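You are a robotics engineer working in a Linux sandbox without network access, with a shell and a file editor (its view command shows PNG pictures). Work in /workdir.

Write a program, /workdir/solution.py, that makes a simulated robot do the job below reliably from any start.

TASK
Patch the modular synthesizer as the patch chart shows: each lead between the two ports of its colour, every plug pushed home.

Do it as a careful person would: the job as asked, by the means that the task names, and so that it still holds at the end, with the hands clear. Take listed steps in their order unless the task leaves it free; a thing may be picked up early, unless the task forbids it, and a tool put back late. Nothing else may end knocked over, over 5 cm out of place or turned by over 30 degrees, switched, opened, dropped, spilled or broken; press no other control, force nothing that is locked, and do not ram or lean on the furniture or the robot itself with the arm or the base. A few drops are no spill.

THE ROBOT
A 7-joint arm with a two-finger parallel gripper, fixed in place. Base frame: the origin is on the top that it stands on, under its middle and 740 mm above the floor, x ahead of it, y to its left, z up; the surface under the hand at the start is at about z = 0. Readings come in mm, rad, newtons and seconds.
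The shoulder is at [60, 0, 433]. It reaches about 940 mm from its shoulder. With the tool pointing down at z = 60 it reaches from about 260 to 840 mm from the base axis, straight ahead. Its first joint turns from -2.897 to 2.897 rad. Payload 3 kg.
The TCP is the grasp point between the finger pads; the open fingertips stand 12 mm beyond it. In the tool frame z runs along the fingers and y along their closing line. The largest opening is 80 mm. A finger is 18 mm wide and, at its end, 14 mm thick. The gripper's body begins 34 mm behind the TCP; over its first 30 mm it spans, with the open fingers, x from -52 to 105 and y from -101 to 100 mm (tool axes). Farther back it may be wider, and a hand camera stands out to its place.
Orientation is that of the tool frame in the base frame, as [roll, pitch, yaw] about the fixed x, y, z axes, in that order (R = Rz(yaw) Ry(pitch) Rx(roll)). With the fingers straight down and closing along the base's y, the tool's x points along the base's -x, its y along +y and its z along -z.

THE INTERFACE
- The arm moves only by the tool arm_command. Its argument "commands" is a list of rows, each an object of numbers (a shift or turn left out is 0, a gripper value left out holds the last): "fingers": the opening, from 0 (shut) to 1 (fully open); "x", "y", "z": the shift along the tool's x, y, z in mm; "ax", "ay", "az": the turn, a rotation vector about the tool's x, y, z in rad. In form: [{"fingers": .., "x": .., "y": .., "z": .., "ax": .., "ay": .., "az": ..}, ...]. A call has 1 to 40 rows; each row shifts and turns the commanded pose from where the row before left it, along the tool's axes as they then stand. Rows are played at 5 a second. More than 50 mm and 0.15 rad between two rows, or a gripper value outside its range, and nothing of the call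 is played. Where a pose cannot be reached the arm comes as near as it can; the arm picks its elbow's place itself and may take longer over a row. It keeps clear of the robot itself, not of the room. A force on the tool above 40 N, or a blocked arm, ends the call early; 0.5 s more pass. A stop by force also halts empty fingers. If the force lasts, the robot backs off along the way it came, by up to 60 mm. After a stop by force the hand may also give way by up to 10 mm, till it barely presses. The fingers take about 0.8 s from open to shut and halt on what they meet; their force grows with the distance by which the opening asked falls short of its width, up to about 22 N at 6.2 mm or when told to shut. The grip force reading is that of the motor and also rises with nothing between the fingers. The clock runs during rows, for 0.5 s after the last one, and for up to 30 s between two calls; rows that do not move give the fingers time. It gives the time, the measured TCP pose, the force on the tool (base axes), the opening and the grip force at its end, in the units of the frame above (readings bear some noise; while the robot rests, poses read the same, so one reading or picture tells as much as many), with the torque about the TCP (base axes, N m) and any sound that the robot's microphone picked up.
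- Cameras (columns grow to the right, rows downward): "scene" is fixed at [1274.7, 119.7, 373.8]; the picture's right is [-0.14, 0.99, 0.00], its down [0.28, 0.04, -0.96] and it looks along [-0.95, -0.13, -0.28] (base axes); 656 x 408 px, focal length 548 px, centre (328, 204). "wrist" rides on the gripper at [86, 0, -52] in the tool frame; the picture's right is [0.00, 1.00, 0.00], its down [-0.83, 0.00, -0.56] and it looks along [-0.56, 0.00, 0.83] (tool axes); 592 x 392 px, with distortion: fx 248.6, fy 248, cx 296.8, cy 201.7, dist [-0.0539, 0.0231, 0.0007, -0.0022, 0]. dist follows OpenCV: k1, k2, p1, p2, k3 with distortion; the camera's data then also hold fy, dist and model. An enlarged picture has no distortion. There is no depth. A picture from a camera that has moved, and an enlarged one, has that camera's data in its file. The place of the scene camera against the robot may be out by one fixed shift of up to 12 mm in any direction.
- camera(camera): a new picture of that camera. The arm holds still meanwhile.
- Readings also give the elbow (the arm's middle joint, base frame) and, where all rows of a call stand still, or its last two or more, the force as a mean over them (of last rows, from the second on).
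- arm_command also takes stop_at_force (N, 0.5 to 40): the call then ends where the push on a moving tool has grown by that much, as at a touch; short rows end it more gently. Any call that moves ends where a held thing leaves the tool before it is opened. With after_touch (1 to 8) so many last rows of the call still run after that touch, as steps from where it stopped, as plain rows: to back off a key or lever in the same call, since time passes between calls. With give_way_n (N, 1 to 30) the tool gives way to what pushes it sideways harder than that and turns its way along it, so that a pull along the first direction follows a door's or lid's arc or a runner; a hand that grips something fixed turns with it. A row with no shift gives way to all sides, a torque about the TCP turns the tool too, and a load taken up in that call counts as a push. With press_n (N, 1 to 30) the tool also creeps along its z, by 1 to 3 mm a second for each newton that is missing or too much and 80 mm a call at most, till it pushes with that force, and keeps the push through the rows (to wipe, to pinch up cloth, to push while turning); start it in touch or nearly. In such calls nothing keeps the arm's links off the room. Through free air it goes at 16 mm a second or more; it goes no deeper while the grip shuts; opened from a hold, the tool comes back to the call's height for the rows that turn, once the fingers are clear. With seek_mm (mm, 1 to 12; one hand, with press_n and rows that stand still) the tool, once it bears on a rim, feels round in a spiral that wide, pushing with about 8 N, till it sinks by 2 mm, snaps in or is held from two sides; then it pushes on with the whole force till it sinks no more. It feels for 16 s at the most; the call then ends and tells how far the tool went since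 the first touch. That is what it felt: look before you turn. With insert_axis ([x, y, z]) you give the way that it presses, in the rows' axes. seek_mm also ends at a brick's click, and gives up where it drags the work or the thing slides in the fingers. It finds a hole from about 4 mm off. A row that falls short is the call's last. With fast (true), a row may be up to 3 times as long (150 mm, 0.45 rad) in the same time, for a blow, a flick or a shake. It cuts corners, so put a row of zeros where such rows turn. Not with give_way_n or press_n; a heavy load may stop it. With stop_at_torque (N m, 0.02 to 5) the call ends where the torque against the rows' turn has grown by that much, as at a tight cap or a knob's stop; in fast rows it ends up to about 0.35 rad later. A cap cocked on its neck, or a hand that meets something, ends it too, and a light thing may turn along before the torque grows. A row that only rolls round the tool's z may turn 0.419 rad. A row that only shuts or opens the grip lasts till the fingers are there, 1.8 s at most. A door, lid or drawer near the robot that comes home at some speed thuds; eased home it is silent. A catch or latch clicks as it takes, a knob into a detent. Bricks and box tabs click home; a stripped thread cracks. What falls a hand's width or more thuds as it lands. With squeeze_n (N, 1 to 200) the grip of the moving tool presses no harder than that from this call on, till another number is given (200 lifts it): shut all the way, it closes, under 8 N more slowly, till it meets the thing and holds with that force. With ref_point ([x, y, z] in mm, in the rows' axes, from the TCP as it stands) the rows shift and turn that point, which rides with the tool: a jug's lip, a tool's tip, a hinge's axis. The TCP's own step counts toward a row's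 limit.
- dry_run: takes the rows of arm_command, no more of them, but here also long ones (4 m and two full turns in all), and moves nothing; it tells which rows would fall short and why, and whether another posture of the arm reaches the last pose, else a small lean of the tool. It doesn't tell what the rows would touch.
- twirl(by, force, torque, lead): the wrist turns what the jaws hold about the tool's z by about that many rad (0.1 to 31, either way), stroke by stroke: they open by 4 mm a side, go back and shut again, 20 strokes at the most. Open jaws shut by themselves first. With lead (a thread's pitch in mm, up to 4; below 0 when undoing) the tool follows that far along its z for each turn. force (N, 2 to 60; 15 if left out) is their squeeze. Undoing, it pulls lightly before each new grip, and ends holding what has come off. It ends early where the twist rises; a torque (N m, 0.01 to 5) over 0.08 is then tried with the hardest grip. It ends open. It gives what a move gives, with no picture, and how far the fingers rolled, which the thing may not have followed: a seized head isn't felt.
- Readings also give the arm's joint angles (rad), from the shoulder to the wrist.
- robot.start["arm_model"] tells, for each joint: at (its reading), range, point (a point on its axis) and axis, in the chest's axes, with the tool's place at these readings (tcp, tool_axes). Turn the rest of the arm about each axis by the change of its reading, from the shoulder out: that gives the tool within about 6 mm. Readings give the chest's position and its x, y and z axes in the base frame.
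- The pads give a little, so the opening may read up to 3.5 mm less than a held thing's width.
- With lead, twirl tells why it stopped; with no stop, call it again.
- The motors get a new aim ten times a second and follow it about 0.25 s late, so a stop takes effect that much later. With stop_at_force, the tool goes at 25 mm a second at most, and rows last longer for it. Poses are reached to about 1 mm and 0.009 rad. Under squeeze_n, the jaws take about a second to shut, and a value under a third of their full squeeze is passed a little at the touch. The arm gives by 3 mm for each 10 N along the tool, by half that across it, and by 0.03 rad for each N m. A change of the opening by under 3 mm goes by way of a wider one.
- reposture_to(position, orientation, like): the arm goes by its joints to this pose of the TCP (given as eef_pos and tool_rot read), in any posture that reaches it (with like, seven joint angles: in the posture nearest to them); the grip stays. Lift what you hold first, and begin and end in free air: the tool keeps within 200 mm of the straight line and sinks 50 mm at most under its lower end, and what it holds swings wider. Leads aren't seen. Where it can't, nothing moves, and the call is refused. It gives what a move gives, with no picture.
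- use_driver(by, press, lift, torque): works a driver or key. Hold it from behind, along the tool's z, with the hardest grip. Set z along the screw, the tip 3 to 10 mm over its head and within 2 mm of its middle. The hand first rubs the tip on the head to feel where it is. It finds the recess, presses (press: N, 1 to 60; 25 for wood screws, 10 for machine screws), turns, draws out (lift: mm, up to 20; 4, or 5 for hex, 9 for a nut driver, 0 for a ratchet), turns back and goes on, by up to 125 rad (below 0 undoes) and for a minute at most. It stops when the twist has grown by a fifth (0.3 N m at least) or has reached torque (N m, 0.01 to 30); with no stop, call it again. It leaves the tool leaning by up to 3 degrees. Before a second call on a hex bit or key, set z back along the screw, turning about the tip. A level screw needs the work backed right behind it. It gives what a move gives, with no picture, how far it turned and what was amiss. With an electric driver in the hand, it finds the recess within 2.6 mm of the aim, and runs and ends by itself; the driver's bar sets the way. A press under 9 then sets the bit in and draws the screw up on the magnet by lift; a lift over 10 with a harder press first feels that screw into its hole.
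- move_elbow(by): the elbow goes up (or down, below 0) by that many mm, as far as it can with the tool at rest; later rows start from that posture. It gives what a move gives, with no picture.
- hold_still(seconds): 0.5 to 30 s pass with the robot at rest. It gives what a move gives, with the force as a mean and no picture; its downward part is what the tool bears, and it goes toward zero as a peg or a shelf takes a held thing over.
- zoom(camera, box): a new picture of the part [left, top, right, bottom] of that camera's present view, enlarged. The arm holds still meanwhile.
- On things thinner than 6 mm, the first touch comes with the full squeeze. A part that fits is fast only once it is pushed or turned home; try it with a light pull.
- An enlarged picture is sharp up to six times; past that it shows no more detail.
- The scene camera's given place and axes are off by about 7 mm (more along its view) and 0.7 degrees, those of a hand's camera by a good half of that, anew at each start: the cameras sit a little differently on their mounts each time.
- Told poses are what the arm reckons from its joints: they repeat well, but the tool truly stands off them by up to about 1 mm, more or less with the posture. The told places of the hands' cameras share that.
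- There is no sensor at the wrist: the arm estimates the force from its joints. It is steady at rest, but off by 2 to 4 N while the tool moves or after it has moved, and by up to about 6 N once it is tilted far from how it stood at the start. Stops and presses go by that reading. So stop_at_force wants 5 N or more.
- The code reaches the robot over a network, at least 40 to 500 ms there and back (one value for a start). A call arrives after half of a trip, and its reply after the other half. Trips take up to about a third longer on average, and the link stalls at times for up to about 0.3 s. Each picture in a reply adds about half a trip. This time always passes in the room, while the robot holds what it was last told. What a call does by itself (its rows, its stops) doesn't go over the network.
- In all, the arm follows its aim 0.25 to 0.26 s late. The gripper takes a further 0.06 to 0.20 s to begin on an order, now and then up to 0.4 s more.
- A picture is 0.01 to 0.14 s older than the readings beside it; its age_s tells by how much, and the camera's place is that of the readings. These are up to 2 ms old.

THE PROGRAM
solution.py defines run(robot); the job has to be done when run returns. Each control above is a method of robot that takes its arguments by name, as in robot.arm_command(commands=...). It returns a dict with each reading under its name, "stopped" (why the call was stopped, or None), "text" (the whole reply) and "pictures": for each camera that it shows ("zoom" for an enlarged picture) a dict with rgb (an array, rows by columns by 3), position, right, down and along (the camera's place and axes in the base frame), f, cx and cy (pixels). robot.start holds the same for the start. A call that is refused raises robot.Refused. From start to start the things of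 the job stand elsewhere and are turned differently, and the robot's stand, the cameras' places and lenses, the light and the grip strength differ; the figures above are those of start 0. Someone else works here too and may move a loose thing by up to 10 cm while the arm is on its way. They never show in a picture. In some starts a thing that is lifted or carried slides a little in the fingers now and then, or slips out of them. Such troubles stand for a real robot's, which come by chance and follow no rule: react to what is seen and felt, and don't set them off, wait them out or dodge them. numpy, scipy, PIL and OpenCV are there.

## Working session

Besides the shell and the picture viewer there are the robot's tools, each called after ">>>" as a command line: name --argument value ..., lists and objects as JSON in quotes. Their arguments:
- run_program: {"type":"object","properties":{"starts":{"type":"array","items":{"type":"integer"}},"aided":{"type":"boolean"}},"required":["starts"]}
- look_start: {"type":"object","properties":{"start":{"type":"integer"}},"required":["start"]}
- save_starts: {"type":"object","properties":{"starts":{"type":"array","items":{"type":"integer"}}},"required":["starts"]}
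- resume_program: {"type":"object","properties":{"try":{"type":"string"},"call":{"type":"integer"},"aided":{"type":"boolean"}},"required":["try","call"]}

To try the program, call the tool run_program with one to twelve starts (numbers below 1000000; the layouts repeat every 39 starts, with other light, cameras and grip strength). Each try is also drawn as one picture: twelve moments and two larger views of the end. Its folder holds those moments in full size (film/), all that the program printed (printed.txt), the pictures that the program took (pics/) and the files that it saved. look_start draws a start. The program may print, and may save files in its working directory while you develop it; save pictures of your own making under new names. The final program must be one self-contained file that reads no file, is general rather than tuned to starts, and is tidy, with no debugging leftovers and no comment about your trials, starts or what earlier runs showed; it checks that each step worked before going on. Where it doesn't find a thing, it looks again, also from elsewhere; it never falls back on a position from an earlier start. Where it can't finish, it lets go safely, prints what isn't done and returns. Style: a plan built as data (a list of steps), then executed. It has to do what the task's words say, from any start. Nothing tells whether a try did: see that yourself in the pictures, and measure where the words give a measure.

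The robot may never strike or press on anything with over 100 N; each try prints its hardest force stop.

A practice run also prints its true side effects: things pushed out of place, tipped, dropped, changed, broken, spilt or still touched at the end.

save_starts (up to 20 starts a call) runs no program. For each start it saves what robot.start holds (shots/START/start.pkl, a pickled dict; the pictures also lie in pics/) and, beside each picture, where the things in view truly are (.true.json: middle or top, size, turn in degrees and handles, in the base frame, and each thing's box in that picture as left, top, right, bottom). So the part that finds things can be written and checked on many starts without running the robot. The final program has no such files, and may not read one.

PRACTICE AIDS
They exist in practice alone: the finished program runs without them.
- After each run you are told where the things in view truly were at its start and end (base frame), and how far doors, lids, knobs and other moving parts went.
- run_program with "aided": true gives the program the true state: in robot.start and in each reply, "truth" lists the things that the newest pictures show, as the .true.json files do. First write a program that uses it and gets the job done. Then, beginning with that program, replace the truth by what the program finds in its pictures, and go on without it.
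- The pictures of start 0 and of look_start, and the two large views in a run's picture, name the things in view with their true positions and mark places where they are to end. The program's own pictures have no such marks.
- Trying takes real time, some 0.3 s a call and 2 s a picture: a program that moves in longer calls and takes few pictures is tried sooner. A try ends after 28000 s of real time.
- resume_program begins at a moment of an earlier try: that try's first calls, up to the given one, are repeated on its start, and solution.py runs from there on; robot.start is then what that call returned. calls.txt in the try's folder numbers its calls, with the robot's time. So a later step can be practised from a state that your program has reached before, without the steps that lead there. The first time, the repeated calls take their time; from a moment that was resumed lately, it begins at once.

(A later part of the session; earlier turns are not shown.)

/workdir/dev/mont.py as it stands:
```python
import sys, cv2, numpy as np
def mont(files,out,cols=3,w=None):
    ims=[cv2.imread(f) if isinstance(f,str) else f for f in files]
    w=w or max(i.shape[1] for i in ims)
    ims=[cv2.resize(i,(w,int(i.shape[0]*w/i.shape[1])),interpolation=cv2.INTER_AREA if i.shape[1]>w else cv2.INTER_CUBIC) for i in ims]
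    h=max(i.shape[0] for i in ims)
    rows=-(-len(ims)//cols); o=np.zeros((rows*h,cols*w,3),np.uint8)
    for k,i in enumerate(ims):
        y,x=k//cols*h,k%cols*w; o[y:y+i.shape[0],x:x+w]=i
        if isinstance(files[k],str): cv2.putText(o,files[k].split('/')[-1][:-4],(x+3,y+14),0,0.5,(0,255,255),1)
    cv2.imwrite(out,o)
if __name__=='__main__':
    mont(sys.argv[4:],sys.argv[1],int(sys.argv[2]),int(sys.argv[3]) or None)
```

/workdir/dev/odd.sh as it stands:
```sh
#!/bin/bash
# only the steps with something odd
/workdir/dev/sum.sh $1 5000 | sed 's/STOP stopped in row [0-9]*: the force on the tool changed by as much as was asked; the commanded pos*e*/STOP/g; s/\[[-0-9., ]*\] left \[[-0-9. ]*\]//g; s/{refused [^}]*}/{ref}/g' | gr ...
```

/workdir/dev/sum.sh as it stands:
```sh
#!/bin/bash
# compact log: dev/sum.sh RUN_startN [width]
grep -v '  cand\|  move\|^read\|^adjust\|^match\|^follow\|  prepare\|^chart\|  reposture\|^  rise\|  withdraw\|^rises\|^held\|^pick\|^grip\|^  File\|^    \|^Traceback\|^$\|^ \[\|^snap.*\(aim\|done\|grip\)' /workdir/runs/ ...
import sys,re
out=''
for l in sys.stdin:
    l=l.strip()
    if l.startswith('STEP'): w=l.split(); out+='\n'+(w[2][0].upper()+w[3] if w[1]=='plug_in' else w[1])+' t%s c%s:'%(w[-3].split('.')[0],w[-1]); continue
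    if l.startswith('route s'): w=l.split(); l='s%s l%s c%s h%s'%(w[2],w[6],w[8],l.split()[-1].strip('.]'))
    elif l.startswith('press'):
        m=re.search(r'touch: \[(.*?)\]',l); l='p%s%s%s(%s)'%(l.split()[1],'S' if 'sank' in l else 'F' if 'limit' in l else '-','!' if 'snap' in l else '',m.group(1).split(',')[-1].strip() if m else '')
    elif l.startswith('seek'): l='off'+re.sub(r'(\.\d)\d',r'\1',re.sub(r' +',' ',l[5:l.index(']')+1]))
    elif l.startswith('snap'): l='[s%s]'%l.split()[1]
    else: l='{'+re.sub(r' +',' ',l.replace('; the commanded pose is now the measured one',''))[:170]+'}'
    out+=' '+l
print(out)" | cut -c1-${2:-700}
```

```bash
cd /workdir; for s in 24 25 26 29 30 31 160 243 244 206 175 199; do echo "== $s"; dev/odd.sh 034_start$s 520; done
```

```text
== 24
inspect t971 c367: {real time 2044.01}
== 25
P3B t112 c55: s48 l-180 c9.6 h28 p11-(-5.6) off[-3.7 -3.6 9.7] {stands [ -3.81 -17.27 13.89] [-0.02 0.66 -0.75]} {TROUBLE the purple plug has slid too far in the fingers} [s4] {SETBACK the purple plug has slid too far in the fingers} [s5]
P3B t209 c90: {route none 0 0} {shift purple [150.57 -37.56 40.89] [ 77.33 -144.83 -19.74] swing 0.9} {pinch 2.2} [s6] {SETBACK no purple plug lay where it could be taken} [s7]
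O4B t324 c136: s43 l30 c4.6 h28 p11S(-8.3) p18-(-1.5) off[ 0.6 -2.9 5.6] p22S!(-4.4)
Y1B t615 c256: s43 l30 c3.3 h28 p11S(-9.7) p18-(-1.8) off[ 2.1 -5.3 3.8] p22S!(-5.2)
inspect t1060 c438: {real time 2266.933}
== 26
P3B t124 c55: s-62 l-180 c6.4 h28 p11S(-3.7) p18-(-1.5) off[0.7 1.4 4.3] p22S!(-4.1)
inspect t982 c369: {real time 2004.092}
== 29
survey t0 c0: {SETBACK too few jacks show} [s1]
survey t35 c25: {SETBACK too few jacks show} [s2]
P3B t184 c103: s43 l-180 c5.2 h28 p11S(-7.8) p18-(-1.5) off[-0.7 3.7 4.6] p22S!(-4.6)
O4B t297 c135: s43 l40 c7.9 h28 p11S(-5.6) p18-(-1.7) off[-0.4 0.0 3.6] p22S!(-4.5)
Y3F t674 c285: s-62 l150 c5.6 h28 p11S(-7.9) p18-(-1.5) off[2.2 4.7 5.1] p22S!(-4.5)
inspect t1059 c438: {real time 2177.698}
== 30
O5F t252 c116: s-84 l-180 c10.2 h28 {STOP  [-2.9, -1.7, 1.3]} {STOP  [-1.6, -0.7, 1.6]} {SETBACK something lay in the hand's way to the orange plug} [s7]
inspect t905 c390: {real time 1957.268}
== 31
P3B t101 c55: {route none 2499 190} {shift purple [ 127.95 -113.34 -14.21] [ 126.25 -175. -30. ] swing 0.6} {pinch 5.9} [s3] {SETBACK no purple plug lay where it could be taken} [s4]
B4F t459 c192: {shift purple [ 78.19 -23.18 14. ] [67.47 52.64 71.56] swing 0.0} {STOP  [-1.2, 2.6, 4.0]} {pinch 2.4} [s13] {SETBACK the purple lead lay over the jack} [s14]
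B4F t500 c212: {shift purple [ 90.63 -26.76 14. ] [ 84.84 -29.15 29.53] swing 0.0} {STOP  [-0.8, 1.6, 2.9]} {pinch 4.6} [s15] {SETBACK the purple lead lay over the jack} [s16]
B4F t544 c232: s-72 l-180 c8.6 h73 p11S(-1.8) p18-(-0.1) off[-0.4 1.2 3.7] p22-(-0.2) {SETBACK the blue plug went in without a snap} [s18] {STOP  [1.3, -1.2, 1.7]} [s19]
B4F t667 c269: {push_home slant -45 lean -144 16.055 1.566} p22-(-1.4) {SETBACK the blue plug went in without a snap} [s20]
B4F t722 c291: {push_home slant -54 lean 176 18.362 0.966} p22S!(-2.1)
inspect t1152 c486: {real time 2513.743}
== 160
B4F t423 c172: s48 l160 c3.3 h28 p11S(-6.9) p18-(-1.2) off[1.1 2.3 4.3] p22S!(-5.1)
Y1B t514 c206: s48 l90 c9.7 h28 {ref} {ref} {ref} p11S!(-5.7) off[ 0.9 0.0 -0.8]
G0B t674 c272: s43 l30 c7.4 h28 p11S(-7.7) p18-(-1.0) off[ 2.4 -3.7 3.8] p22S!(-5.5)
R0F t963 c367: s54 l-170 c3.7 h28 p11-(-3.0) off[ 0.7 -4.3 9.9 ] {stands [ 2.61 -14.23 11.84] [ 0.08 -0.51 -0.85]} {TROUBLE the red plug has slid too far in the fingers} [s24] {SETBACK the red plug has slid too far in the fingers} [s25]
inspect t1122 c430: {real time 2310.273}
== 243
R1F t808 c303: s43 l120 c9.6 h28 p11-(-4.7) off[-0.7 -4.4 9.0] {stands [ 3.36 -2.07 11.85] [ 0.23 0.13 -0.96]} {TROUBLE the red plug has slid too far in the fingers} [s22] {STOP  [0.9, 2.5, 2.9]} {SETBACK the red plug has slid too far in the fingers} [s23]
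R1F t941 c343: s43 l120 c12.3 h28 p11-(-4.5) off[ 1.8 -0.4 9.1] {stands [ 1.63 -0.61 11.05] [-0. 0.01 -1. ]} p11S!(-6.3) off[-0.8 -0.6 0.9]
inspect t1128 c410: {real time 2389.677}
== 244
O4B t182 c86: s43 l40 c6.7 h28 p11S(-6.5) p18-(-2.0) off[0.4 0.2 5.0] p22S!(-3.8) {STOP  [0.5, 0.7, 4.0]} [s6] {STOP  [-0.7, 2.0, 7.5]}
G0B t649 c267: s43 l30 c6.2 h28 {STOP  [3.1, -2.3, -2.2]} {CAUGHT} p11S!(-5.7) off[ 0.1 -0.4 1.0]
R1F t814 c330: s40 l80 c13.3 h28 {ref} {ref} {ref} {ref} {TROUBLE the way to the jack is out of reach} [s22] {ref} {ref} {ref} {ref} {ref} {ref} {ref} {ref} {ref} {ref} {ref} {ref} {SETBACK the way to the jack is out of reach} [s23]
R1F t911 c379: s40 l80 c21.6 h28 {ref} {ref} {TROUBLE the way to the jack is out of reach} [s24] {SETBACK the way to the jack is out of reach} [s25]
R1F t1001 c411: s54 l120 c17.6 h28 {ref} p11S!(-6.1) off[-0.2 0.4 0.6]
inspect t1164 c474: {real time 2476.42}
== 206
O4B t185 c83: s40 l20 c4.9 h28 p11S(-8.8) p18-(-1.3) off[ 1.5 -3.5 2.7] p22S!(-6.0)
B2B t392 c152: s43 l-10 c5.1 h28 {ref} {ref} p11S!(-13.1) off[ 0.4 -0.0 -1.5]
Y1B t552 c218: s48 l20 c4.7 h28 {ref} {ref} {ref} {TROUBLE the way to the jack is out of reach} [s13] {SETBACK the way to the jack is out of reach} [s14]
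Y1B t630 c249: s48 l20 c6.6 h28 {ref} {ref} {ref} {TROUBLE the way to the jack is out of reach} [s15] {SETBACK the way to the jack is out of reach} [s16]
R1F t1050 c396: s43 l120 c15.9 h28 p11-(-6.2) off[-4.4 1.4 5.7] {stands [-4.69 1.33 8.72] [-0.01 -0.01 -1. ]} {TROUBLE the red plug has slid too far in the fingers} [s26] {SETBACK the red plug has slid too far in the fingers} [s27]
R1F t1188 c436: s43 l80 c19.6 h10 {ref} {ref} {ref} {ref} {TROUBLE the way to the jack is out of reach} [s28] {ref} {ref} {ref} {ref} {ref} {ref} {ref} {ref} {ref} {ref} {ref} {ref} {SETBACK the way to the jack is out of reach} [s29]
inspect t1467 c547: {real time 2847.701}
== 175
O5F t239 c111: s43 l-180 c6.7 h28 p11S(-7.9) p18-(-1.9) off[-0.3 3.1 2.4] p22S!(-5.3)
G0B t627 c262: s48 l30 c6.0 h28 {ref} {STOP  [1.5, 1.1, 1.4]} {CAUGHT} p11S!(-5.7) off[ 0.1 -0.1 -0.7]
inspect t934 c386: {real time 2099.931}
== 199
O5F t263 c114: s54 l160 c2.3 h28 p11S(-7.6) p18-(-2.4) off[-0.4 0.3 2.7] p22S!(-3.3)
R1F t811 c323: s40 l80 c14.6 h28 {ref} {ref} {ref} {ref} {TROUBLE the way to the jack is out of reach} [s21] {ref} {ref} {ref} {ref} {ref} {ref} {ref} {ref} {ref} {ref} {ref} {ref} {ref} {ref} {ref} {ref} {ref} {ref} {ref} {ref} {ref} {ref} {ref} {ref} {ref} {ref} {ref} {ref} {ref} {ref} {ref} {ref} {SETBACK a pose is out of reach} [s22] {HEARD ['heard: thud, thud']}
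R1F t880 c385: s40 l80 c14.4 h28 {ref} {ref} {ref} {ref} {TROUBLE the way to the jack is out of reach} [s23] {ref} {ref} {ref} {ref} {ref} {ref} {ref} {ref} {ref} {ref} {ref} {ref} {ref} {ref} {ref} {ref} {SETBACK the way to the jack is out of reach} [s24]
inspect t1147 c505: {real time 2413.907}
```

```bash
cd /workdir; python3 dev/mont.py view/m.png 4 480 $(for s in 24 25 26 29 30 31 160 243 244 206 175 199; do ls runs/034_start$s/s*_done.png | sort -V | tail -1; done)
```

```text
(no output)
```

View /workdir/view/m.png

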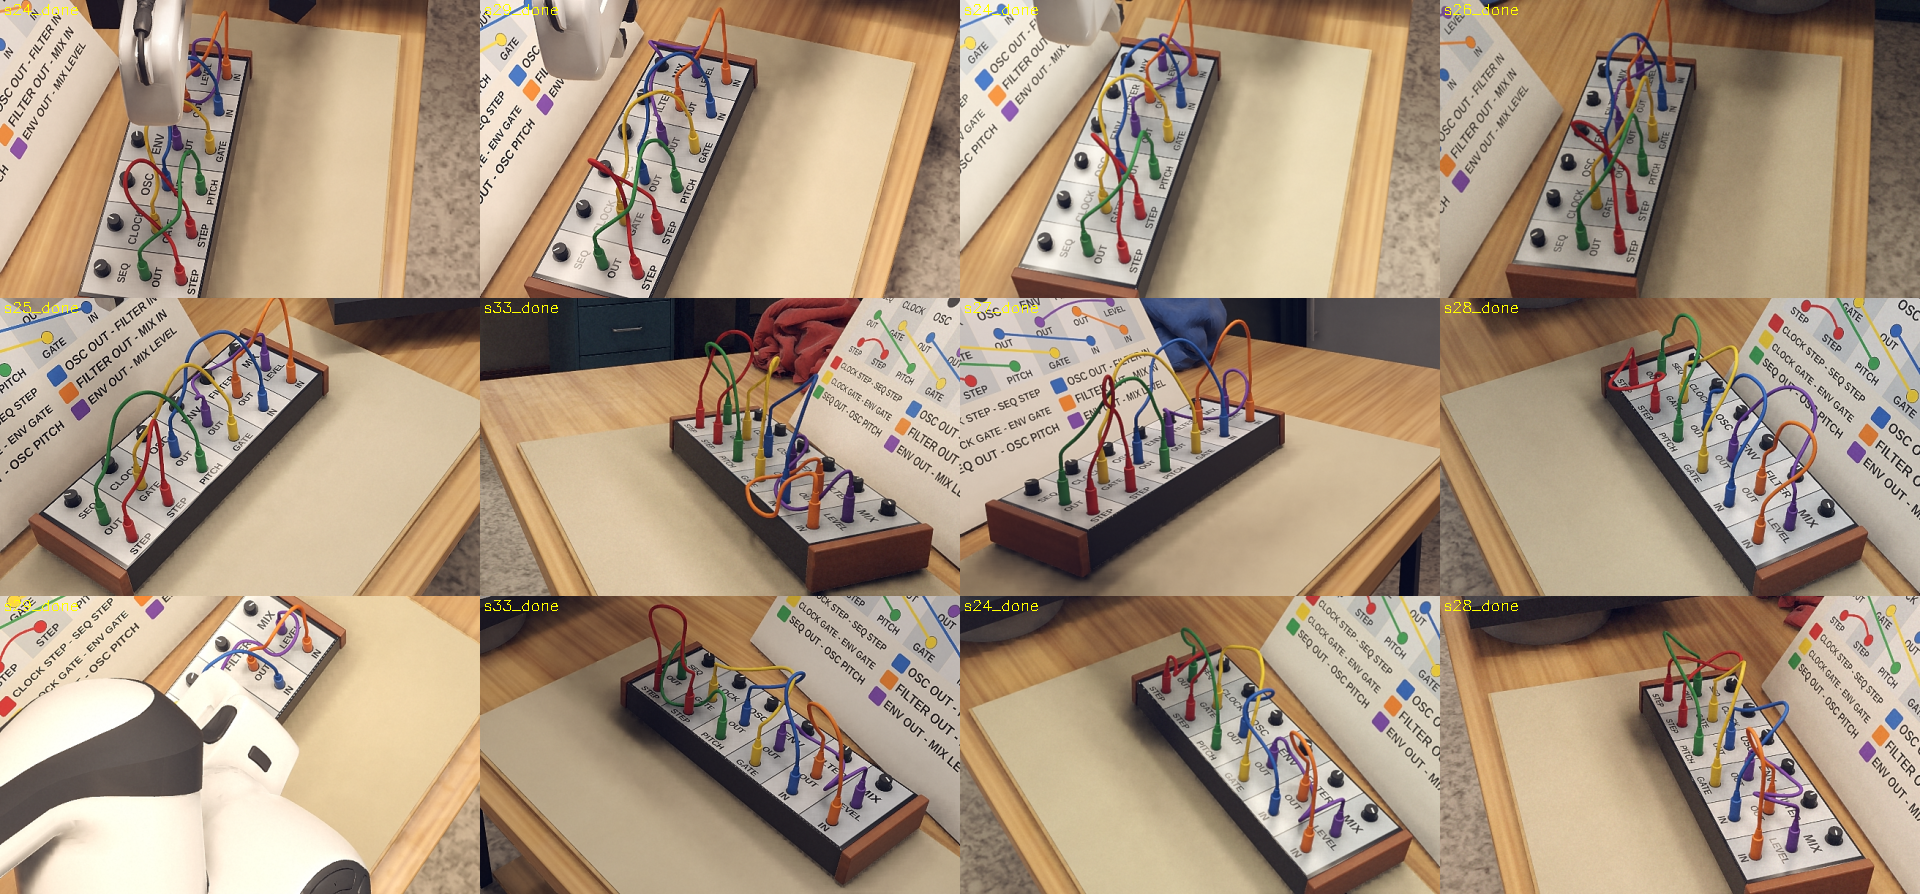

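```bash
cd /workdir; awk '/^STEP plug_in red 1F/{c++} c==1' runs/034_start199/log.txt | grep -v '  cand\|^  rise\|^rises' | cut -c1-330 | head -90
```

```text
STEP plug_in red 1F 811.3 call 323
  prepare inf [1.19 1.2  1.25] 17
  reposture [-0.26 -0.36 -0.4   2.71  0.55  1.33  0.7 ] [-0.    0.01  0.   -0.01  0.01  0.   -0.01] None [ 0.51  0.01 -0.4 ]
  move [351. -81. 172.] 4 miss 0.8 F 4 [-0.21  0.26 -0.39  2.65  0.93  1.12  0.18] dq 0.01
  move [ 443. -138.  187.] 3 miss 0.8 F 3 [-0.33  0.52 -0.35  2.22  0.92  1.48  0.25] dq 0.01
  move [537. -85. 172.] 3 miss 1.1 F 2 [-0.17  0.54 -0.27  2.13  1.02  1.24  0.42] dq 0.01
  move [ 628. -142.  187.] 3 miss 0.4 F 4 [-0.34  0.83 -0.22  1.63  1.03  1.58  0.54] dq 0.01
  move [ 599. -128.  350.] 4 miss 0.8 F 3 [-0.2   0.34 -0.3   1.91  0.84  1.47  0.75] dq 0.02
follow 0.853
route slant 40 skew 0 lean 80 cost 14.6 grip 3.1 n 282 via [  63. -139.   74.] [ 12. -27.  28.]
  prepare 0.443 [1.18 1.27 1.29] 14
  move [571.   3. 350.] 7 miss 0.6 F 2 [ 0.17 -0.   -0.16  2.3  -0.    0.85  1.6 ] dq 0.02
  move [571. -27.  91.] 8 miss 0.9 F 3 [-0.24  0.73 -0.04  2.03  1.09  1.04  0.42] dq 0.01
pick red [ 66.42 -73.59 -40.44] [0. 1. 0.] refit [-0.08 -0.09 -0.47] [1. 1. 1. 1.] held [ 4.15  0.   22.38]
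  move [571.  -8.  53.] 2 miss 0.8 F 3 [-0.22  0.82 -0.01  1.99  1.12  0.97  0.39] dq 0.01
  move [571.   3.  28.] 6 miss 0.5 F 3 [-0.21  0.89  0.01  1.96  1.16  0.94  0.36] dq 0.00
grip 9.8 [ 0.24 -0.27  0.3 ]
  move [571.   3. 350.] 12 miss 1.1 F 2 [ 0.25 -0.01 -0.24  2.31 -0.01  0.84  1.61] dq 0.03
  prepare inf [5.33 7.33  inf] 2
  reposture [ 0.66 -0.22 -0.71  2.62 -0.9   0.4   0.11] [-0.07  0.01  0.07  0.    0.04 -0.01 -0.03] None [ 0.24  0.27 -0.01]
  refused [ 0.59 -0.21 -0.64  2.63 -0.85  0.39  0.08] [ 1.23  0.09 -1.66  2.47 -1.84 -0.44 -1.38] it found no way there; nothing moved
  reposture [ 0.93  0.11 -1.02  2.09 -1.26  0.21 -0.64] [-0.03 -0.    0.04 -0.   -0.02  0.01  0.01] None [0.11 0.77 0.08]
  refused [ 0.9   0.1  -0.98  2.09 -1.28  0.21 -0.62] [ 1.61  0.73 -1.79  2.38 -2.52 -0.43 -2.88] it found no way there; nothing moved
  reposture [ 0.06 -0.05 -0.23  2.28 -1.7   0.02 -1.39] [ 0.08 -0.   -0.07  0.    0.01  0.   -0.  ] None [0.24 0.57 0.34]
  refused [ 0.13 -0.05 -0.31  2.28 -1.7   0.02 -1.4 ] [-0.96 -0.21  0.7   2.46 -2.1  -0.09 -2.17] it found no way there; nothing moved
  reposture [-0.32 -0.1   0.18  2.01 -1.87 -0.11 -1.78] [ 0.04 -0.   -0.03  0.    0.    0.01 -0.  ] None [ 0.29  0.97 -0.39]
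  refused [-0.28 -0.1   0.15  2.01 -1.87 -0.1  -1.78] [-1.53 -0.75  1.34  2.39 -2.46 -0.44 -2.94] it found no way there; nothing moved
  prepare inf [inf inf inf] 0
TROUBLE the way to the jack is out of reach
snap 21 setback
  prepare inf [1.51 1.58 1.59] 14
  refused [-0.28 -0.1   0.14  2.01 -1.87 -0.1  -1.78] [-0.09 -0.19  0.05  2.32 -1.27  0.22 -0.65] it found no way there; nothing moved
  refused [-0.28 -0.1   0.14  2.01 -1.87 -0.1  -1.78] [-0.04 -0.02 -0.02  2.12 -0.94  0.37 -0.08] it found no way there; nothing moved
  refused [-0.28 -0.1   0.14  2.01 -1.87 -0.1  -1.78] [ 0.12 -0.19 -0.16  2.32 -1.28  0.22 -0.65] it found no way there; nothing moved
  refused [-0.28 -0.1   0.14  2.01 -1.87 -0.1  -1.78] [ 0.28 -0.02 -0.35  2.12 -0.95  0.37 -0.08] it found no way there; nothing moved
  refused [-0.28 -0.1   0.14  2.01 -1.87 -0.1  -1.78] [-0.27 -0.2   0.22  2.32 -1.27  0.22 -0.65] it found no way there; nothing moved
  refused [-0.28 -0.1   0.14  2.01 -1.87 -0.1  -1.78] [-0.3  -0.02  0.24  2.12 -0.94  0.37 -0.09] it found no way there; nothing moved
  refused [-0.28 -0.1   0.14  2.01 -1.87 -0.1  -1.78] [-0.34 -0.2   0.29  2.32 -1.27  0.22 -0.65] it found no way there; nothing moved
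  refused [-0.28 -0.1   0.14  2.01 -1.87 -0.1  -1.78] [-0.41 -0.02  0.35  2.12 -0.93  0.37 -0.09] it found no way there; nothing moved
  refused [-0.28 -0.1   0.14  2.01 -1.87 -0.1  -1.78] [ 0.6  -0.23 -0.61  2.33 -1.26  0.28 -0.65] it found no way there; nothing moved
  refused [-0.28 -0.1   0.14  2.01 -1.87 -0.1  -1.78] [ 1.07 -0.01 -1.14  2.13 -0.93  0.37 -0.09] it found no way there; nothing moved
  refused [-0.28 -0.1   0.14  2.01 -1.87 -0.1  -1.78] [ 0.38 -0.2  -0.38  2.34 -1.14  0.29 -0.73] it found no way there; nothing moved
  refused [-0.28 -0.1   0.14  2.01 -1.87 -0.1  -1.78] [ 0.65  0.02 -0.73  2.1  -0.77  0.39 -0.21] it found no way there; nothing moved
  refused [-0.28 -0.1   0.14  2.01 -1.87 -0.1  -1.78] [ 0.51 -0.22 -0.52  2.33 -1.24  0.27 -0.66] it found no way there; nothing moved
  refused [-0.28 -0.1   0.14  2.01 -1.87 -0.1  -1.78] [ 0.89 -0.01 -0.96  2.13 -0.93  0.37 -0.1 ] it found no way there; nothing moved
  refused [-0.28 -0.1   0.14  2.01 -1.87 -0.1  -1.78] [-0.54 -0.22  0.5   2.32 -1.26  0.23 -0.66] it found no way there; nothing moved
  refused [-0.28 -0.1   0.14  2.01 -1.87 -0.1  -1.78] [-0.73 -0.02  0.67  2.12 -0.92  0.37 -0.1 ] it found no way there; nothing moved
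  prepare inf [1.71 1.79 1.83] 14
  refused [-0.28 -0.1   0.14  2.01 -1.87 -0.1  -1.78] [-0.08 -0.22  0.07  2.3  -1.27  0.29 -0.65] it found no way there; nothing moved
  refused [-0.28 -0.1   0.14  2.01 -1.87 -0.1  -1.78] [-0.04 -0.03 -0.02  2.03 -0.95  0.48 -0.08] it found no way there; nothing moved
  refused [-0.28 -0.1   0.14  2.01 -1.87 -0.1  -1.78] [-0.25 -0.23  0.24  2.31 -1.25  0.3  -0.67] it found no way there; nothing moved
  refused [-0.28 -0.1   0.14  2.01 -1.87 -0.1  -1.78] [-0.3  -0.03  0.23  2.03 -0.91  0.48 -0.11] it found no way there; nothing moved
  refused [-0.28 -0.1   0.14  2.01 -1.87 -0.1  -1.78] [ 0.13 -0.22 -0.14  2.3  -1.3   0.29 -0.62] it found no way there; nothing moved
  refused [-0.28 -0.1   0.14  2.01 -1.87 -0.1  -1.78] [ 0.28 -0.04 -0.33  2.01 -1.    0.48 -0.04] it found no way there; nothing moved
  refused [-0.28 -0.1   0.14  2.01 -1.87 -0.1  -1.78] [-0.32 -0.24  0.3   2.31 -1.24  0.3  -0.67] it found no way there; nothing moved
  refused [-0.28 -0.1   0.14  2.01 -1.87 -0.1  -1.78] [-0.41 -0.03  0.34  2.03 -0.9   0.48 -0.12] it found no way there; nothing moved
  refused [-0.28 -0.1   0.14  2.01 -1.87 -0.1  -1.78] [ 0.61 -0.26 -0.55  2.29 -1.22  0.43 -0.68] it found no way there; nothing moved
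  refused [-0.28 -0.1   0.14  2.01 -1.87 -0.1  -1.78] [ 1.07  0.01 -1.15  2.09 -0.88  0.48 -0.13] it found no way there; nothing moved
  refused [-0.28 -0.1   0.14  2.01 -1.87 -0.1  -1.78] [ 0.52 -0.25 -0.47  2.3  -1.15  0.42 -0.71] it found no way there; nothing moved
  refused [-0.28 -0.1   0.14  2.01 -1.87 -0.1  -1.78] [ 0.91  0.02 -0.99  2.06 -0.83  0.48 -0.17] it found no way there; nothing moved
  refused [-0.28 -0.1   0.14  2.01 -1.87 -0.1  -1.78] [-0.5  -0.25  0.49  2.31 -1.18  0.31 -0.72] it found no way there; nothing moved
  refused [-0.28 -0.1   0.14  2.01 -1.87 -0.1  -1.78] [-0.71 -0.05  0.62  1.98 -0.81  0.49 -0.19] it found no way there; nothing moved
  refused [-0.28 -0.1   0.14  2.01 -1.87 -0.1  -1.78] [ 0.41 -0.22 -0.32  2.26 -0.94  0.54 -0.85] it found no way there; nothing moved
  refused [-0.28 -0.1   0.14  2.01 -1.87 -0.1  -1.78] [ 0.64  0.11 -0.84  1.82 -0.53  0.63 -0.39] it found no way there; nothing moved
  move [571.   3. 200.] 18 miss 205.4 F 2 [ 1.79 -1.72 -1.16  2.23 -1.56  1.75 -3.64] dq 2.94
SETBACK a pose is out of reach
snap 22 setback
HEARD ['heard: thud, thud']
```

```bash
cd /workdir; head -70 runs/034_start29/log.txt | cut -c1-220; grep -h refused runs/03*/log.txt | sed 's/.*\] //' | sort | uniq -c | sort -rn | head
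```

```text
STEP survey 0.0 call 0
  move [515.   4. 350.] 1 miss 0.5 F 2 [ 0.01 -0.17  0.    2.49  0.    0.82  0.01] dq 0.00
match [np.float32(0.82927155), np.float32(0.68192375)] [ 484. -112.   57.]
  prepare 0.0 [0.7  0.7  0.71] 24
  move [524. -82. 350.] 5 miss 0.6 F 3 [-0.09  0.23 -0.1   1.95  0.04  1.56  0.02] dq 0.01
  move [524. -82. 295.] 2 miss 0.6 F 2 [-0.09  0.31 -0.1   1.99  0.05  1.44  0.01] dq 0.01
  move [524. -82. 350.] 2 miss 0.4 F 3 [-0.09  0.23 -0.1   1.95  0.04  1.56  0.02] dq 0.00
match 0.777 [ 500. -100.   57.]
  prepare 1.028 [1.63 2.62 3.28] 5
  move [431. -49. 350.] 15 miss 0.8 F 3 [ 0.12 -0.39  0.06  2.8  -1.08  0.98 -0.93] dq 0.00
  move [414. -53. 258.] 3 miss 1.1 F 5 [ 0.12  0.06  0.23  2.77 -1.42  1.29 -0.32] dq 0.02
  move [ 501. -111.  291.] 3 miss 1.6 F 1 [ 0.05  0.25  0.13  2.43 -1.35  1.46 -0.46] dq 0.01
  move [584. -48. 258.] 3 miss 2.2 F 3 [ 0.11  0.57  0.16  1.94 -1.07  1.62 -0.52] dq 0.01
  move [584. -48. 350.] 3 miss 0.7 F 2 [-0.04  0.22  0.21  2.07 -0.84  1.37 -0.79] dq 0.01
  prepare inf [3.7  6.39 7.48] 3
  reposture [ 0.45  0.3  -0.2   1.94 -0.59  1.37 -0.8 ] [-0.02  0.    0.02 -0.01 -0.    0.01  0.  ] None [-0.25  0.08 -0.2 ]
  move [634.  42. 230.] 3 miss 0.9 F 1 [ 0.4   0.58 -0.16  1.82 -0.59  1.22 -0.71] dq 0.01
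  move [494.  89. 250.] 4 miss 1.8 F 2 [ 0.52  0.18 -0.09  2.39 -0.79  1.06 -0.61] dq 0.01
  move [358.  33. 230.] 4 miss 1.0 F 3 [ 0.49 -0.17 -0.09  2.92 -1.15  0.86 -0.51] dq 0.02
  move [497.   3. 255.] 4 miss 1.1 F 3 [ 0.38  0.08 -0.2   2.5  -0.81  0.85 -0.79] dq 0.02
  move [497.   3. 350.] 3 miss 0.8 F 3 [ 0.38 -0.15 -0.18  2.48 -0.72  1.05 -0.95] dq 0.01
SETBACK too few jacks show
snap 1 setback
STEP survey 35.5 call 25
  move [497.   3. 350.] 1 miss 0.3 F 2 [ 0.38 -0.14 -0.18  2.48 -0.72  1.05 -0.95] dq 0.00
match [np.float32(0.82927155), np.float32(0.68192375)] [ 484. -112.   57.]
  prepare 0.0 [0.72 0.72 0.72] 24
  move [524. -82. 350.] 14 miss 0.7 F 2 [ 0.22  0.25 -0.43  1.94  0.1   1.57 -0.04] dq 0.05
  move [524. -82. 295.] 2 miss 1.0 F 2 [ 0.2   0.33 -0.41  2.    0.13  1.45 -0.06] dq 0.01
  move [524. -82. 350.] 2 miss 0.7 F 5 [ 0.2   0.25 -0.42  1.94  0.1   1.57 -0.04] dq 0.01
match 0.78 [ 500. -100.   57.]
  prepare 0.824 [1.63 2.62 3.29] 5
  move [431. -49. 350.] 15 miss 0.6 F 4 [ 0.43 -0.4  -0.24  2.79 -1.16  1.08 -0.88] dq 0.01
  move [414. -53. 258.] 3 miss 1.0 F 3 [ 0.46  0.07 -0.11  2.77 -1.41  1.28 -0.32] dq 0.02
  move [ 501. -111.  291.] 3 miss 2.0 F 3 [ 0.36  0.25 -0.19  2.43 -1.31  1.4  -0.48] dq 0.01
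  move [584. -48. 258.] 3 miss 2.1 F 2 [ 0.37  0.56 -0.13  1.96 -0.97  1.52 -0.58] dq 0.01
  move [584. -48. 350.] 3 miss 1.0 F 1 [ 0.25  0.21 -0.1   2.08 -0.78  1.32 -0.82] dq 0.01
  prepare 3.942 [3.7  6.39 7.54] 3
  reposture [ 0.45  0.3  -0.2   1.94 -0.59  1.37 -0.8 ] [-0.02  0.    0.02 -0.01 -0.    0.01  0.  ] None [ 0.15 -0.02  0.  ]
  move [634.  42. 230.] 3 miss 0.7 F 1 [ 0.4   0.58 -0.16  1.82 -0.59  1.22 -0.72] dq 0.01
  move [494.  89. 250.] 4 miss 1.8 F 2 [ 0.52  0.18 -0.09  2.39 -0.79  1.05 -0.61] dq 0.01
  move [358.  33. 230.] 4 miss 1.5 F 3 [ 0.5  -0.17 -0.09  2.92 -1.12  0.87 -0.52] dq 0.02
  move [497.   3. 255.] 4 miss 0.6 F 2 [ 0.38  0.07 -0.2   2.51 -0.81  0.85 -0.79] dq 0.02
  move [497.   3. 350.] 3 miss 0.7 F 2 [ 0.38 -0.15 -0.18  2.48 -0.72  1.05 -0.95] dq 0.01
SETBACK too few jacks show
snap 2 setback
STEP survey 73.8 call 50
  move [497.   3. 350.] 1 miss 0.3 F 2 [ 0.38 -0.14 -0.18  2.48 -0.72  1.05 -0.95] dq 0.00
match [np.float32(0.82927155), np.float32(0.68192375)] [ 484. -112.   57.]
  prepare 0.0 [0.72 0.72 0.72] 24
  move [524. -82. 350.] 14 miss 0.9 F 2 [ 0.22  0.25 -0.43  1.94  0.1   1.57 -0.03] dq 0.05
  move [524. -82. 295.] 2 miss 0.6 F 2 [ 0.21  0.33 -0.41  1.99  0.13  1.45 -0.06] dq 0.01
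  move [524. -82. 350.] 2 miss 0.7 F 2 [ 0.21  0.25 -0.42  1.95  0.1   1.56 -0.04] dq 0.01
match 0.774 [ 498. -100.   57.]
  prepare 0.844 [1.65 1.72 2.74] 6
  move [431. -49. 350.] 15 miss 0.7 F 2 [ 0.43 -0.4  -0.25  2.79 -1.16  1.08 -0.88] dq 0.01
  move [412. -53. 258.] 3 miss 0.6 F 3 [ 0.46  0.06 -0.11  2.77 -1.4   1.28 -0.32] dq 0.02
  move [ 499. -111.  291.] 3 miss 0.7 F 4 [ 0.37  0.24 -0.19  2.44 -1.31  1.39 -0.48] dq 0.01
  move [582. -48. 258.] 3 miss 1.4 F 4 [ 0.37  0.56 -0.13  1.96 -0.97  1.52 -0.58] dq 0.01
  move [582. -48. 350.] 3 miss 0.7 F 1 [ 0.26  0.21 -0.1   2.08 -0.78  1.32 -0.81] dq 0.01
  prepare 4.184 [3.92 7.81  inf] 2
  reposture [ 0.45  0.3  -0.19  1.94 -0.59  1.37 -0.8 ] [-0.01  0.    0.02 -0.   -0.01  0.    0.  ] None [ 0.17 -0.19 -0.2 ]
  move [632.  42. 230.] 3 miss 1.6 F 2 [ 0.4   0.58 -0.16  1.83 -0.58  1.22 -0.71] dq 0.01
  move [492.  89. 250.] 4 miss 1.3 F 3 [ 0.52  0.18 -0.09  2.39 -0.79  1.06 -0.61] dq 0.01
  move [356.  33. 230.] 4 miss 0.9 F 1 [ 0.5  -0.18 -0.09  2.93 -1.12  0.86 -0.53] dq 0.02
  move [495.   3. 255.] 4 miss 1.0 F 2 [ 0.38  0.07 -0.2   2.51 -0.82  0.84 -0.79] dq 0.02
  move [495.   3. 350.] 3 miss 1.4 F 2 [ 0.39 -0.15 -0.18  2.49 -0.72  1.05 -0.95] dq 0.01
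adjust [9, 4, 7] [-5.32 -6.44  1.6 ] [ 2.57 -6.45  4.79] [ 489.71 -106.76   57.09   -3.13] 0.079
adjust [9, 7, 7, 12, 12, 12, 12] [-5.58 -7.36  1.7 ] [ 0.64 -5.5   6.62] [ 489.36 -106.8    56.77   -3.13] 0.278
chart 752 619 [-85.77 239.21 113.19] [-0.1  -0.86  0.5 ]
    127 it found no way there; nothing moved
```

```bash
cd /workdir; cat dev/replay.py; cat dev/mock.py | head -80; cat dev/quiet.py; grep -c refused runs/03*/log.txt | grep -v ':0'; sed -n 1,12p runs/034_start199/calls.txt | cut -c1-300; grep -n reposture runs/034_start199/calls.txt | sed -n 1,5p | cut -c1-400
```

```text
exec(open('/workdir/dev/offline.py').read())
_h=open('/workdir/dev/hooks.py').read(); exec(_h[_h.index('def _plain'):_h.index('def checkpoint')])
class Dummy:
    class Refused(Exception): pass
def load(run,call):
    r=Dummy(); r.start=pickle.load(open('/workdir/runs/%s/start.pkl'%run,'rb')); sv=pickle.load(open('/workdir/runs/%s/state%04d.pkl'%(run,call),'rb'))
    job=Job(r); vars(job).update(_rich(sv['job'])); job.arm.correction=sv['correction']; job.arm.state=sv['state']; return job
def views_of(job,run,nums): return [View(pic(glob.glob('/workdir/runs/%s/pics/%03d_*.png'%(run,n))[0]),job.arm.correction) for n in nums]
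def states(run): return sorted(int(f[-8:-4]) for f in glob.glob('/workdir/runs/%s/state*.pkl'%run))
"""offline mock: kinematics + planning only. usage: mock.py starts..."""
exec(open('/workdir/dev/offline.py').read())
VERB=os.environ.get('V')
def trace(*a):
    if a[0]=='  refused': return
    if a[0] in ('route','SETBACK','     try') or VERB: print('   ',*[round(float(x),2) if isinstance(x,(float,np.floating)) else x for x in a])
def snapshot(*a): pass
def checkpoint(*a): pass
PATCH=dict(red=((0,0),(1,0)),orange=((4,1),(5,0)),yellow=((1,1),(3,0)),green=((0,1),(2,0)),blue=((2,1),(4,0)),purple=((3,1),(5,1)))
U=dict(yellow=-220,blue=-132,purple=-44,red=44,green=132,orange=220)
class Fake:
    class Refused(Exception): pass
    def __init__(s,st): s.start=st; s.L=Linkage(st); s.q=np.array([st['joint angles']]); s.t=0; s.n=0; s.w=80; s.worst=9
    def state(s):
        at,ax,_,_=s.L.forward(s.q); return dict(eef_pos=at[0],tool_rot=Rotation.from_matrix(ax[0]).as_euler('xyz'),stopped=None,text='',clock=s.t,gripper_width=9.6,ft_force=[0,0,0],**{'joint angles':s.q[0]})
    def arm_command(s,commands,**o):
        at,ax,_,_=s.L.forward(s.q); p=Pose(at[0],ax[0])
        if 'press_n' in o: p=p.shifted(-UP*16.5); s.t+=4
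        for r in commands:
            p=p@Pose(np.array([r.get(k,0) for k in 'xyz']),turn([r.get(k,0) for k in ('ax','ay','az')]))
            for _ in range(2): s.q=s.L.towards(s.q,p)[0]
            s.worst=min(s.worst,s.L.margins(s.q)[0]); s.t+=.2; s.check()
        s.t+=.8; st=s.state(); st['text']='heard: snap' if 'press_n' in o else ''; return st
    def check(s):
        _,_,p,d=s.L.forward(s.q); B=s.L.BALLS; balls=B[:,:4]@p[:,[2,3,5,6]]+B[:,4:6]@d[:,[3,5]]; s.shelf=min(getattr(s,'shelf',999),(box_distance(s.panel.local(balls[0]),SHELF_LOW,SHELF_HIGH)-B[:,6]).min())
    def reposture_to(s,position,orientation,like):
        pl=s.L.forward(np.linspace(s.q[0],like,31))[0]; stray=np.linalg.norm(pl-np.linspace(pl[0],pl[-1],31),axis=1).max()
        if stray>110: print(' refused %.0f'%stray,end=''); raise s.Refused()
        s.q=np.array([like]); s.n+=1; s.t+=5; return s.state()
def bez(P,n=45):
    t=np.linspace(0,1,n)[:,None]; return (1-t)**3*P[0]+3*t*(1-t)**2*P[1]+3*t*t*(1-t)*P[2]+t**3*P[3]
def mock(start,rng):
    st=pickle.load(open('/workdir/shots/%d/start.pkl'%start,'rb')); o,F=layout(start); panel=Pose(o,F); r=Fake(st); r.panel=panel; job=Job(r)
    job.arm.look=lambda:None
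    r.check(); print('shelf at start %.0f'%r.shelf); job.arm.move(job.arm.pose.at_height(350)); job.bench=job.panel=panel
    n0=len(job.look_from([job.arm.looking(panel.place([0,-40,330]),azimuth(o)+np.pi)]))
    n1=len(job.look_at_panel(((90, -70, 300), 0.25, 0.65), ((0, -20, 330), 0, 0.75), ((-90, -70, 300), -0.25, 0.65)))
    n2=len(job.look_at_panel(((-130, -110, 270), -0.3, 0.15), ((0, -160, 290), 0, 0.15), ((130, -110, 270), 0.3, 0.15), ((0, -60, 290), 0, 0)))
    print('survey views',n0,n1,n2,'shelf %.0f'%r.shelf); r.shelf=999
    n=F@unit([rng.uniform(-.09,.03),-.86,.5]); job.chart=Pose(panel.place([rng.uniform(45,80),rng.uniform(242,251),160]),axes_from(n,np.cross(UP,n)))
    job.patch={c:tuple(Port(*p) for p in v) for c,v in PATCH.items()}
    job.whereabouts={c:panel.place([u,-140,-42]) for c,u in U.items()}
    loose={}; shapes={}
    def note_cables(views):
        for c,u in U.items():
            a=job.anchors(c)
            if (c,len(a)) not in shapes:
                if not a:
                    loose[c]=[Plug(panel.place([u+d,-74,-40.5]),F[:,1]) for d in (-22,22)]
                    shapes[c,0]=panel.place(bez(np.array([[u-22,-76,-42],[u-28,-275,-44],[u+28,-275,-44],[u+22,-76,-42]]),60))
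                elif len(a)==1:
                    tr=turn(UP*rng.uniform(-.25,.25))@unit((job.whereabouts[c]-a[0])*[1,1,0]); at=a[0]+tr*rng.uniform(125,175); inc=np.radians(rng.uniform(22,42))
                    l=panel.local(at); at[2]=(57 if abs(l[0])<179 and -41<l[1]<83 else 11)+1.5; ax=turn(UP*rng.uniform(-.5,.5))@tr*np.cos(inc)-UP*np.sin(inc)
                    loose[c]=[Plug(at-ax*14,ax)]; shapes[c,1]=bez(np.array([at-ax*14,at-ax*130,a[0]+UP*190+np.cross(UP,tr)*rng.uniform(-70,70),a[0]]))
                else:
                    f=F[:,1]*rng.uniform(-50,70); shapes[c,2]=bez(np.array([a[0],a[0]+UP*150+f,a[1]+UP*150+f,a[1]]))
            job.cables[c]=shapes[c,len(a)]
        if len(views)<3: print('views',len(views))
        return {c:[c] for c in U}
    job.take_stock=note_cables; job.measure=lambda c,h,l,p:h
    def pick(colour,grip,descent,s): job.arm.move(*descent[1:])
    job.pick=pick
    def shift(c,spot,**k): raise Setback('shift '+c)
    job.lay_anew=shift; job.move_off=shift
    global find_plugs
    find_plugs=lambda s,w:loose[s[0]]
    for step in build_plan(job):
        t=time.time(); r.worst=9; t0=r.t
        if step.arguments: print('%-6s %d%s'%(step.arguments[0],step.arguments[1][0],'FB'[step.arguments[1][1]]),end='')
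        try: getattr(job,step.action)(*step.arguments)
        except Setback as e:
            print('  FAIL',e)
            if step.arguments: job.filled[step.arguments[1]]=0; job.whereabouts[step.arguments[0]]=job.jack(step.arguments[1])-F[:,1]*150
        if r.worst<.08 or time.time()-t>12: print('       margin %.2f cpu %.1f'%(r.worst,time.time()-t))
    print('sim time',round(r.t),'repostures',r.n,'shelf gap',round(r.shelf))
if __name__=='__main__':
    for s in sys.argv[1:]:
        print('== start',s); mock(int(s),np.random.default_rng(int(s)))
import builtins
_log=[]
def print(*a):
    _log.append(' '.join(str(x) for x in a)); open('log.txt','w').write('\n'.join(_log))
runs/031_start128/log.txt:2
runs/032_start136/log.txt:17
runs/032_start167/log.txt:5
runs/034_start160/log.txt:3
runs/034_start175/log.txt:1
runs/034_start199/log.txt:56
runs/034_start206/log.txt:24
runs/034_start244/log.txt:19
1 7.4 s arm_command
2 9.2 s arm_command
3 10.4 s arm_command
4 10.6 s camera
5 11.7 s arm_command
6 15.3 s arm_command
7 16.7 s arm_command
8 16.9 s camera
9 19.0 s arm_command
10 19.1 s camera
11 20.5 s arm_command
12 20.8 s camera
43:43 89.1 s reposture_to
99:99 222.7 s reposture_to
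100:100 224.8 s reposture_to
101:101 226.4 s reposture_to
115:115 267.8 s reposture_to
```

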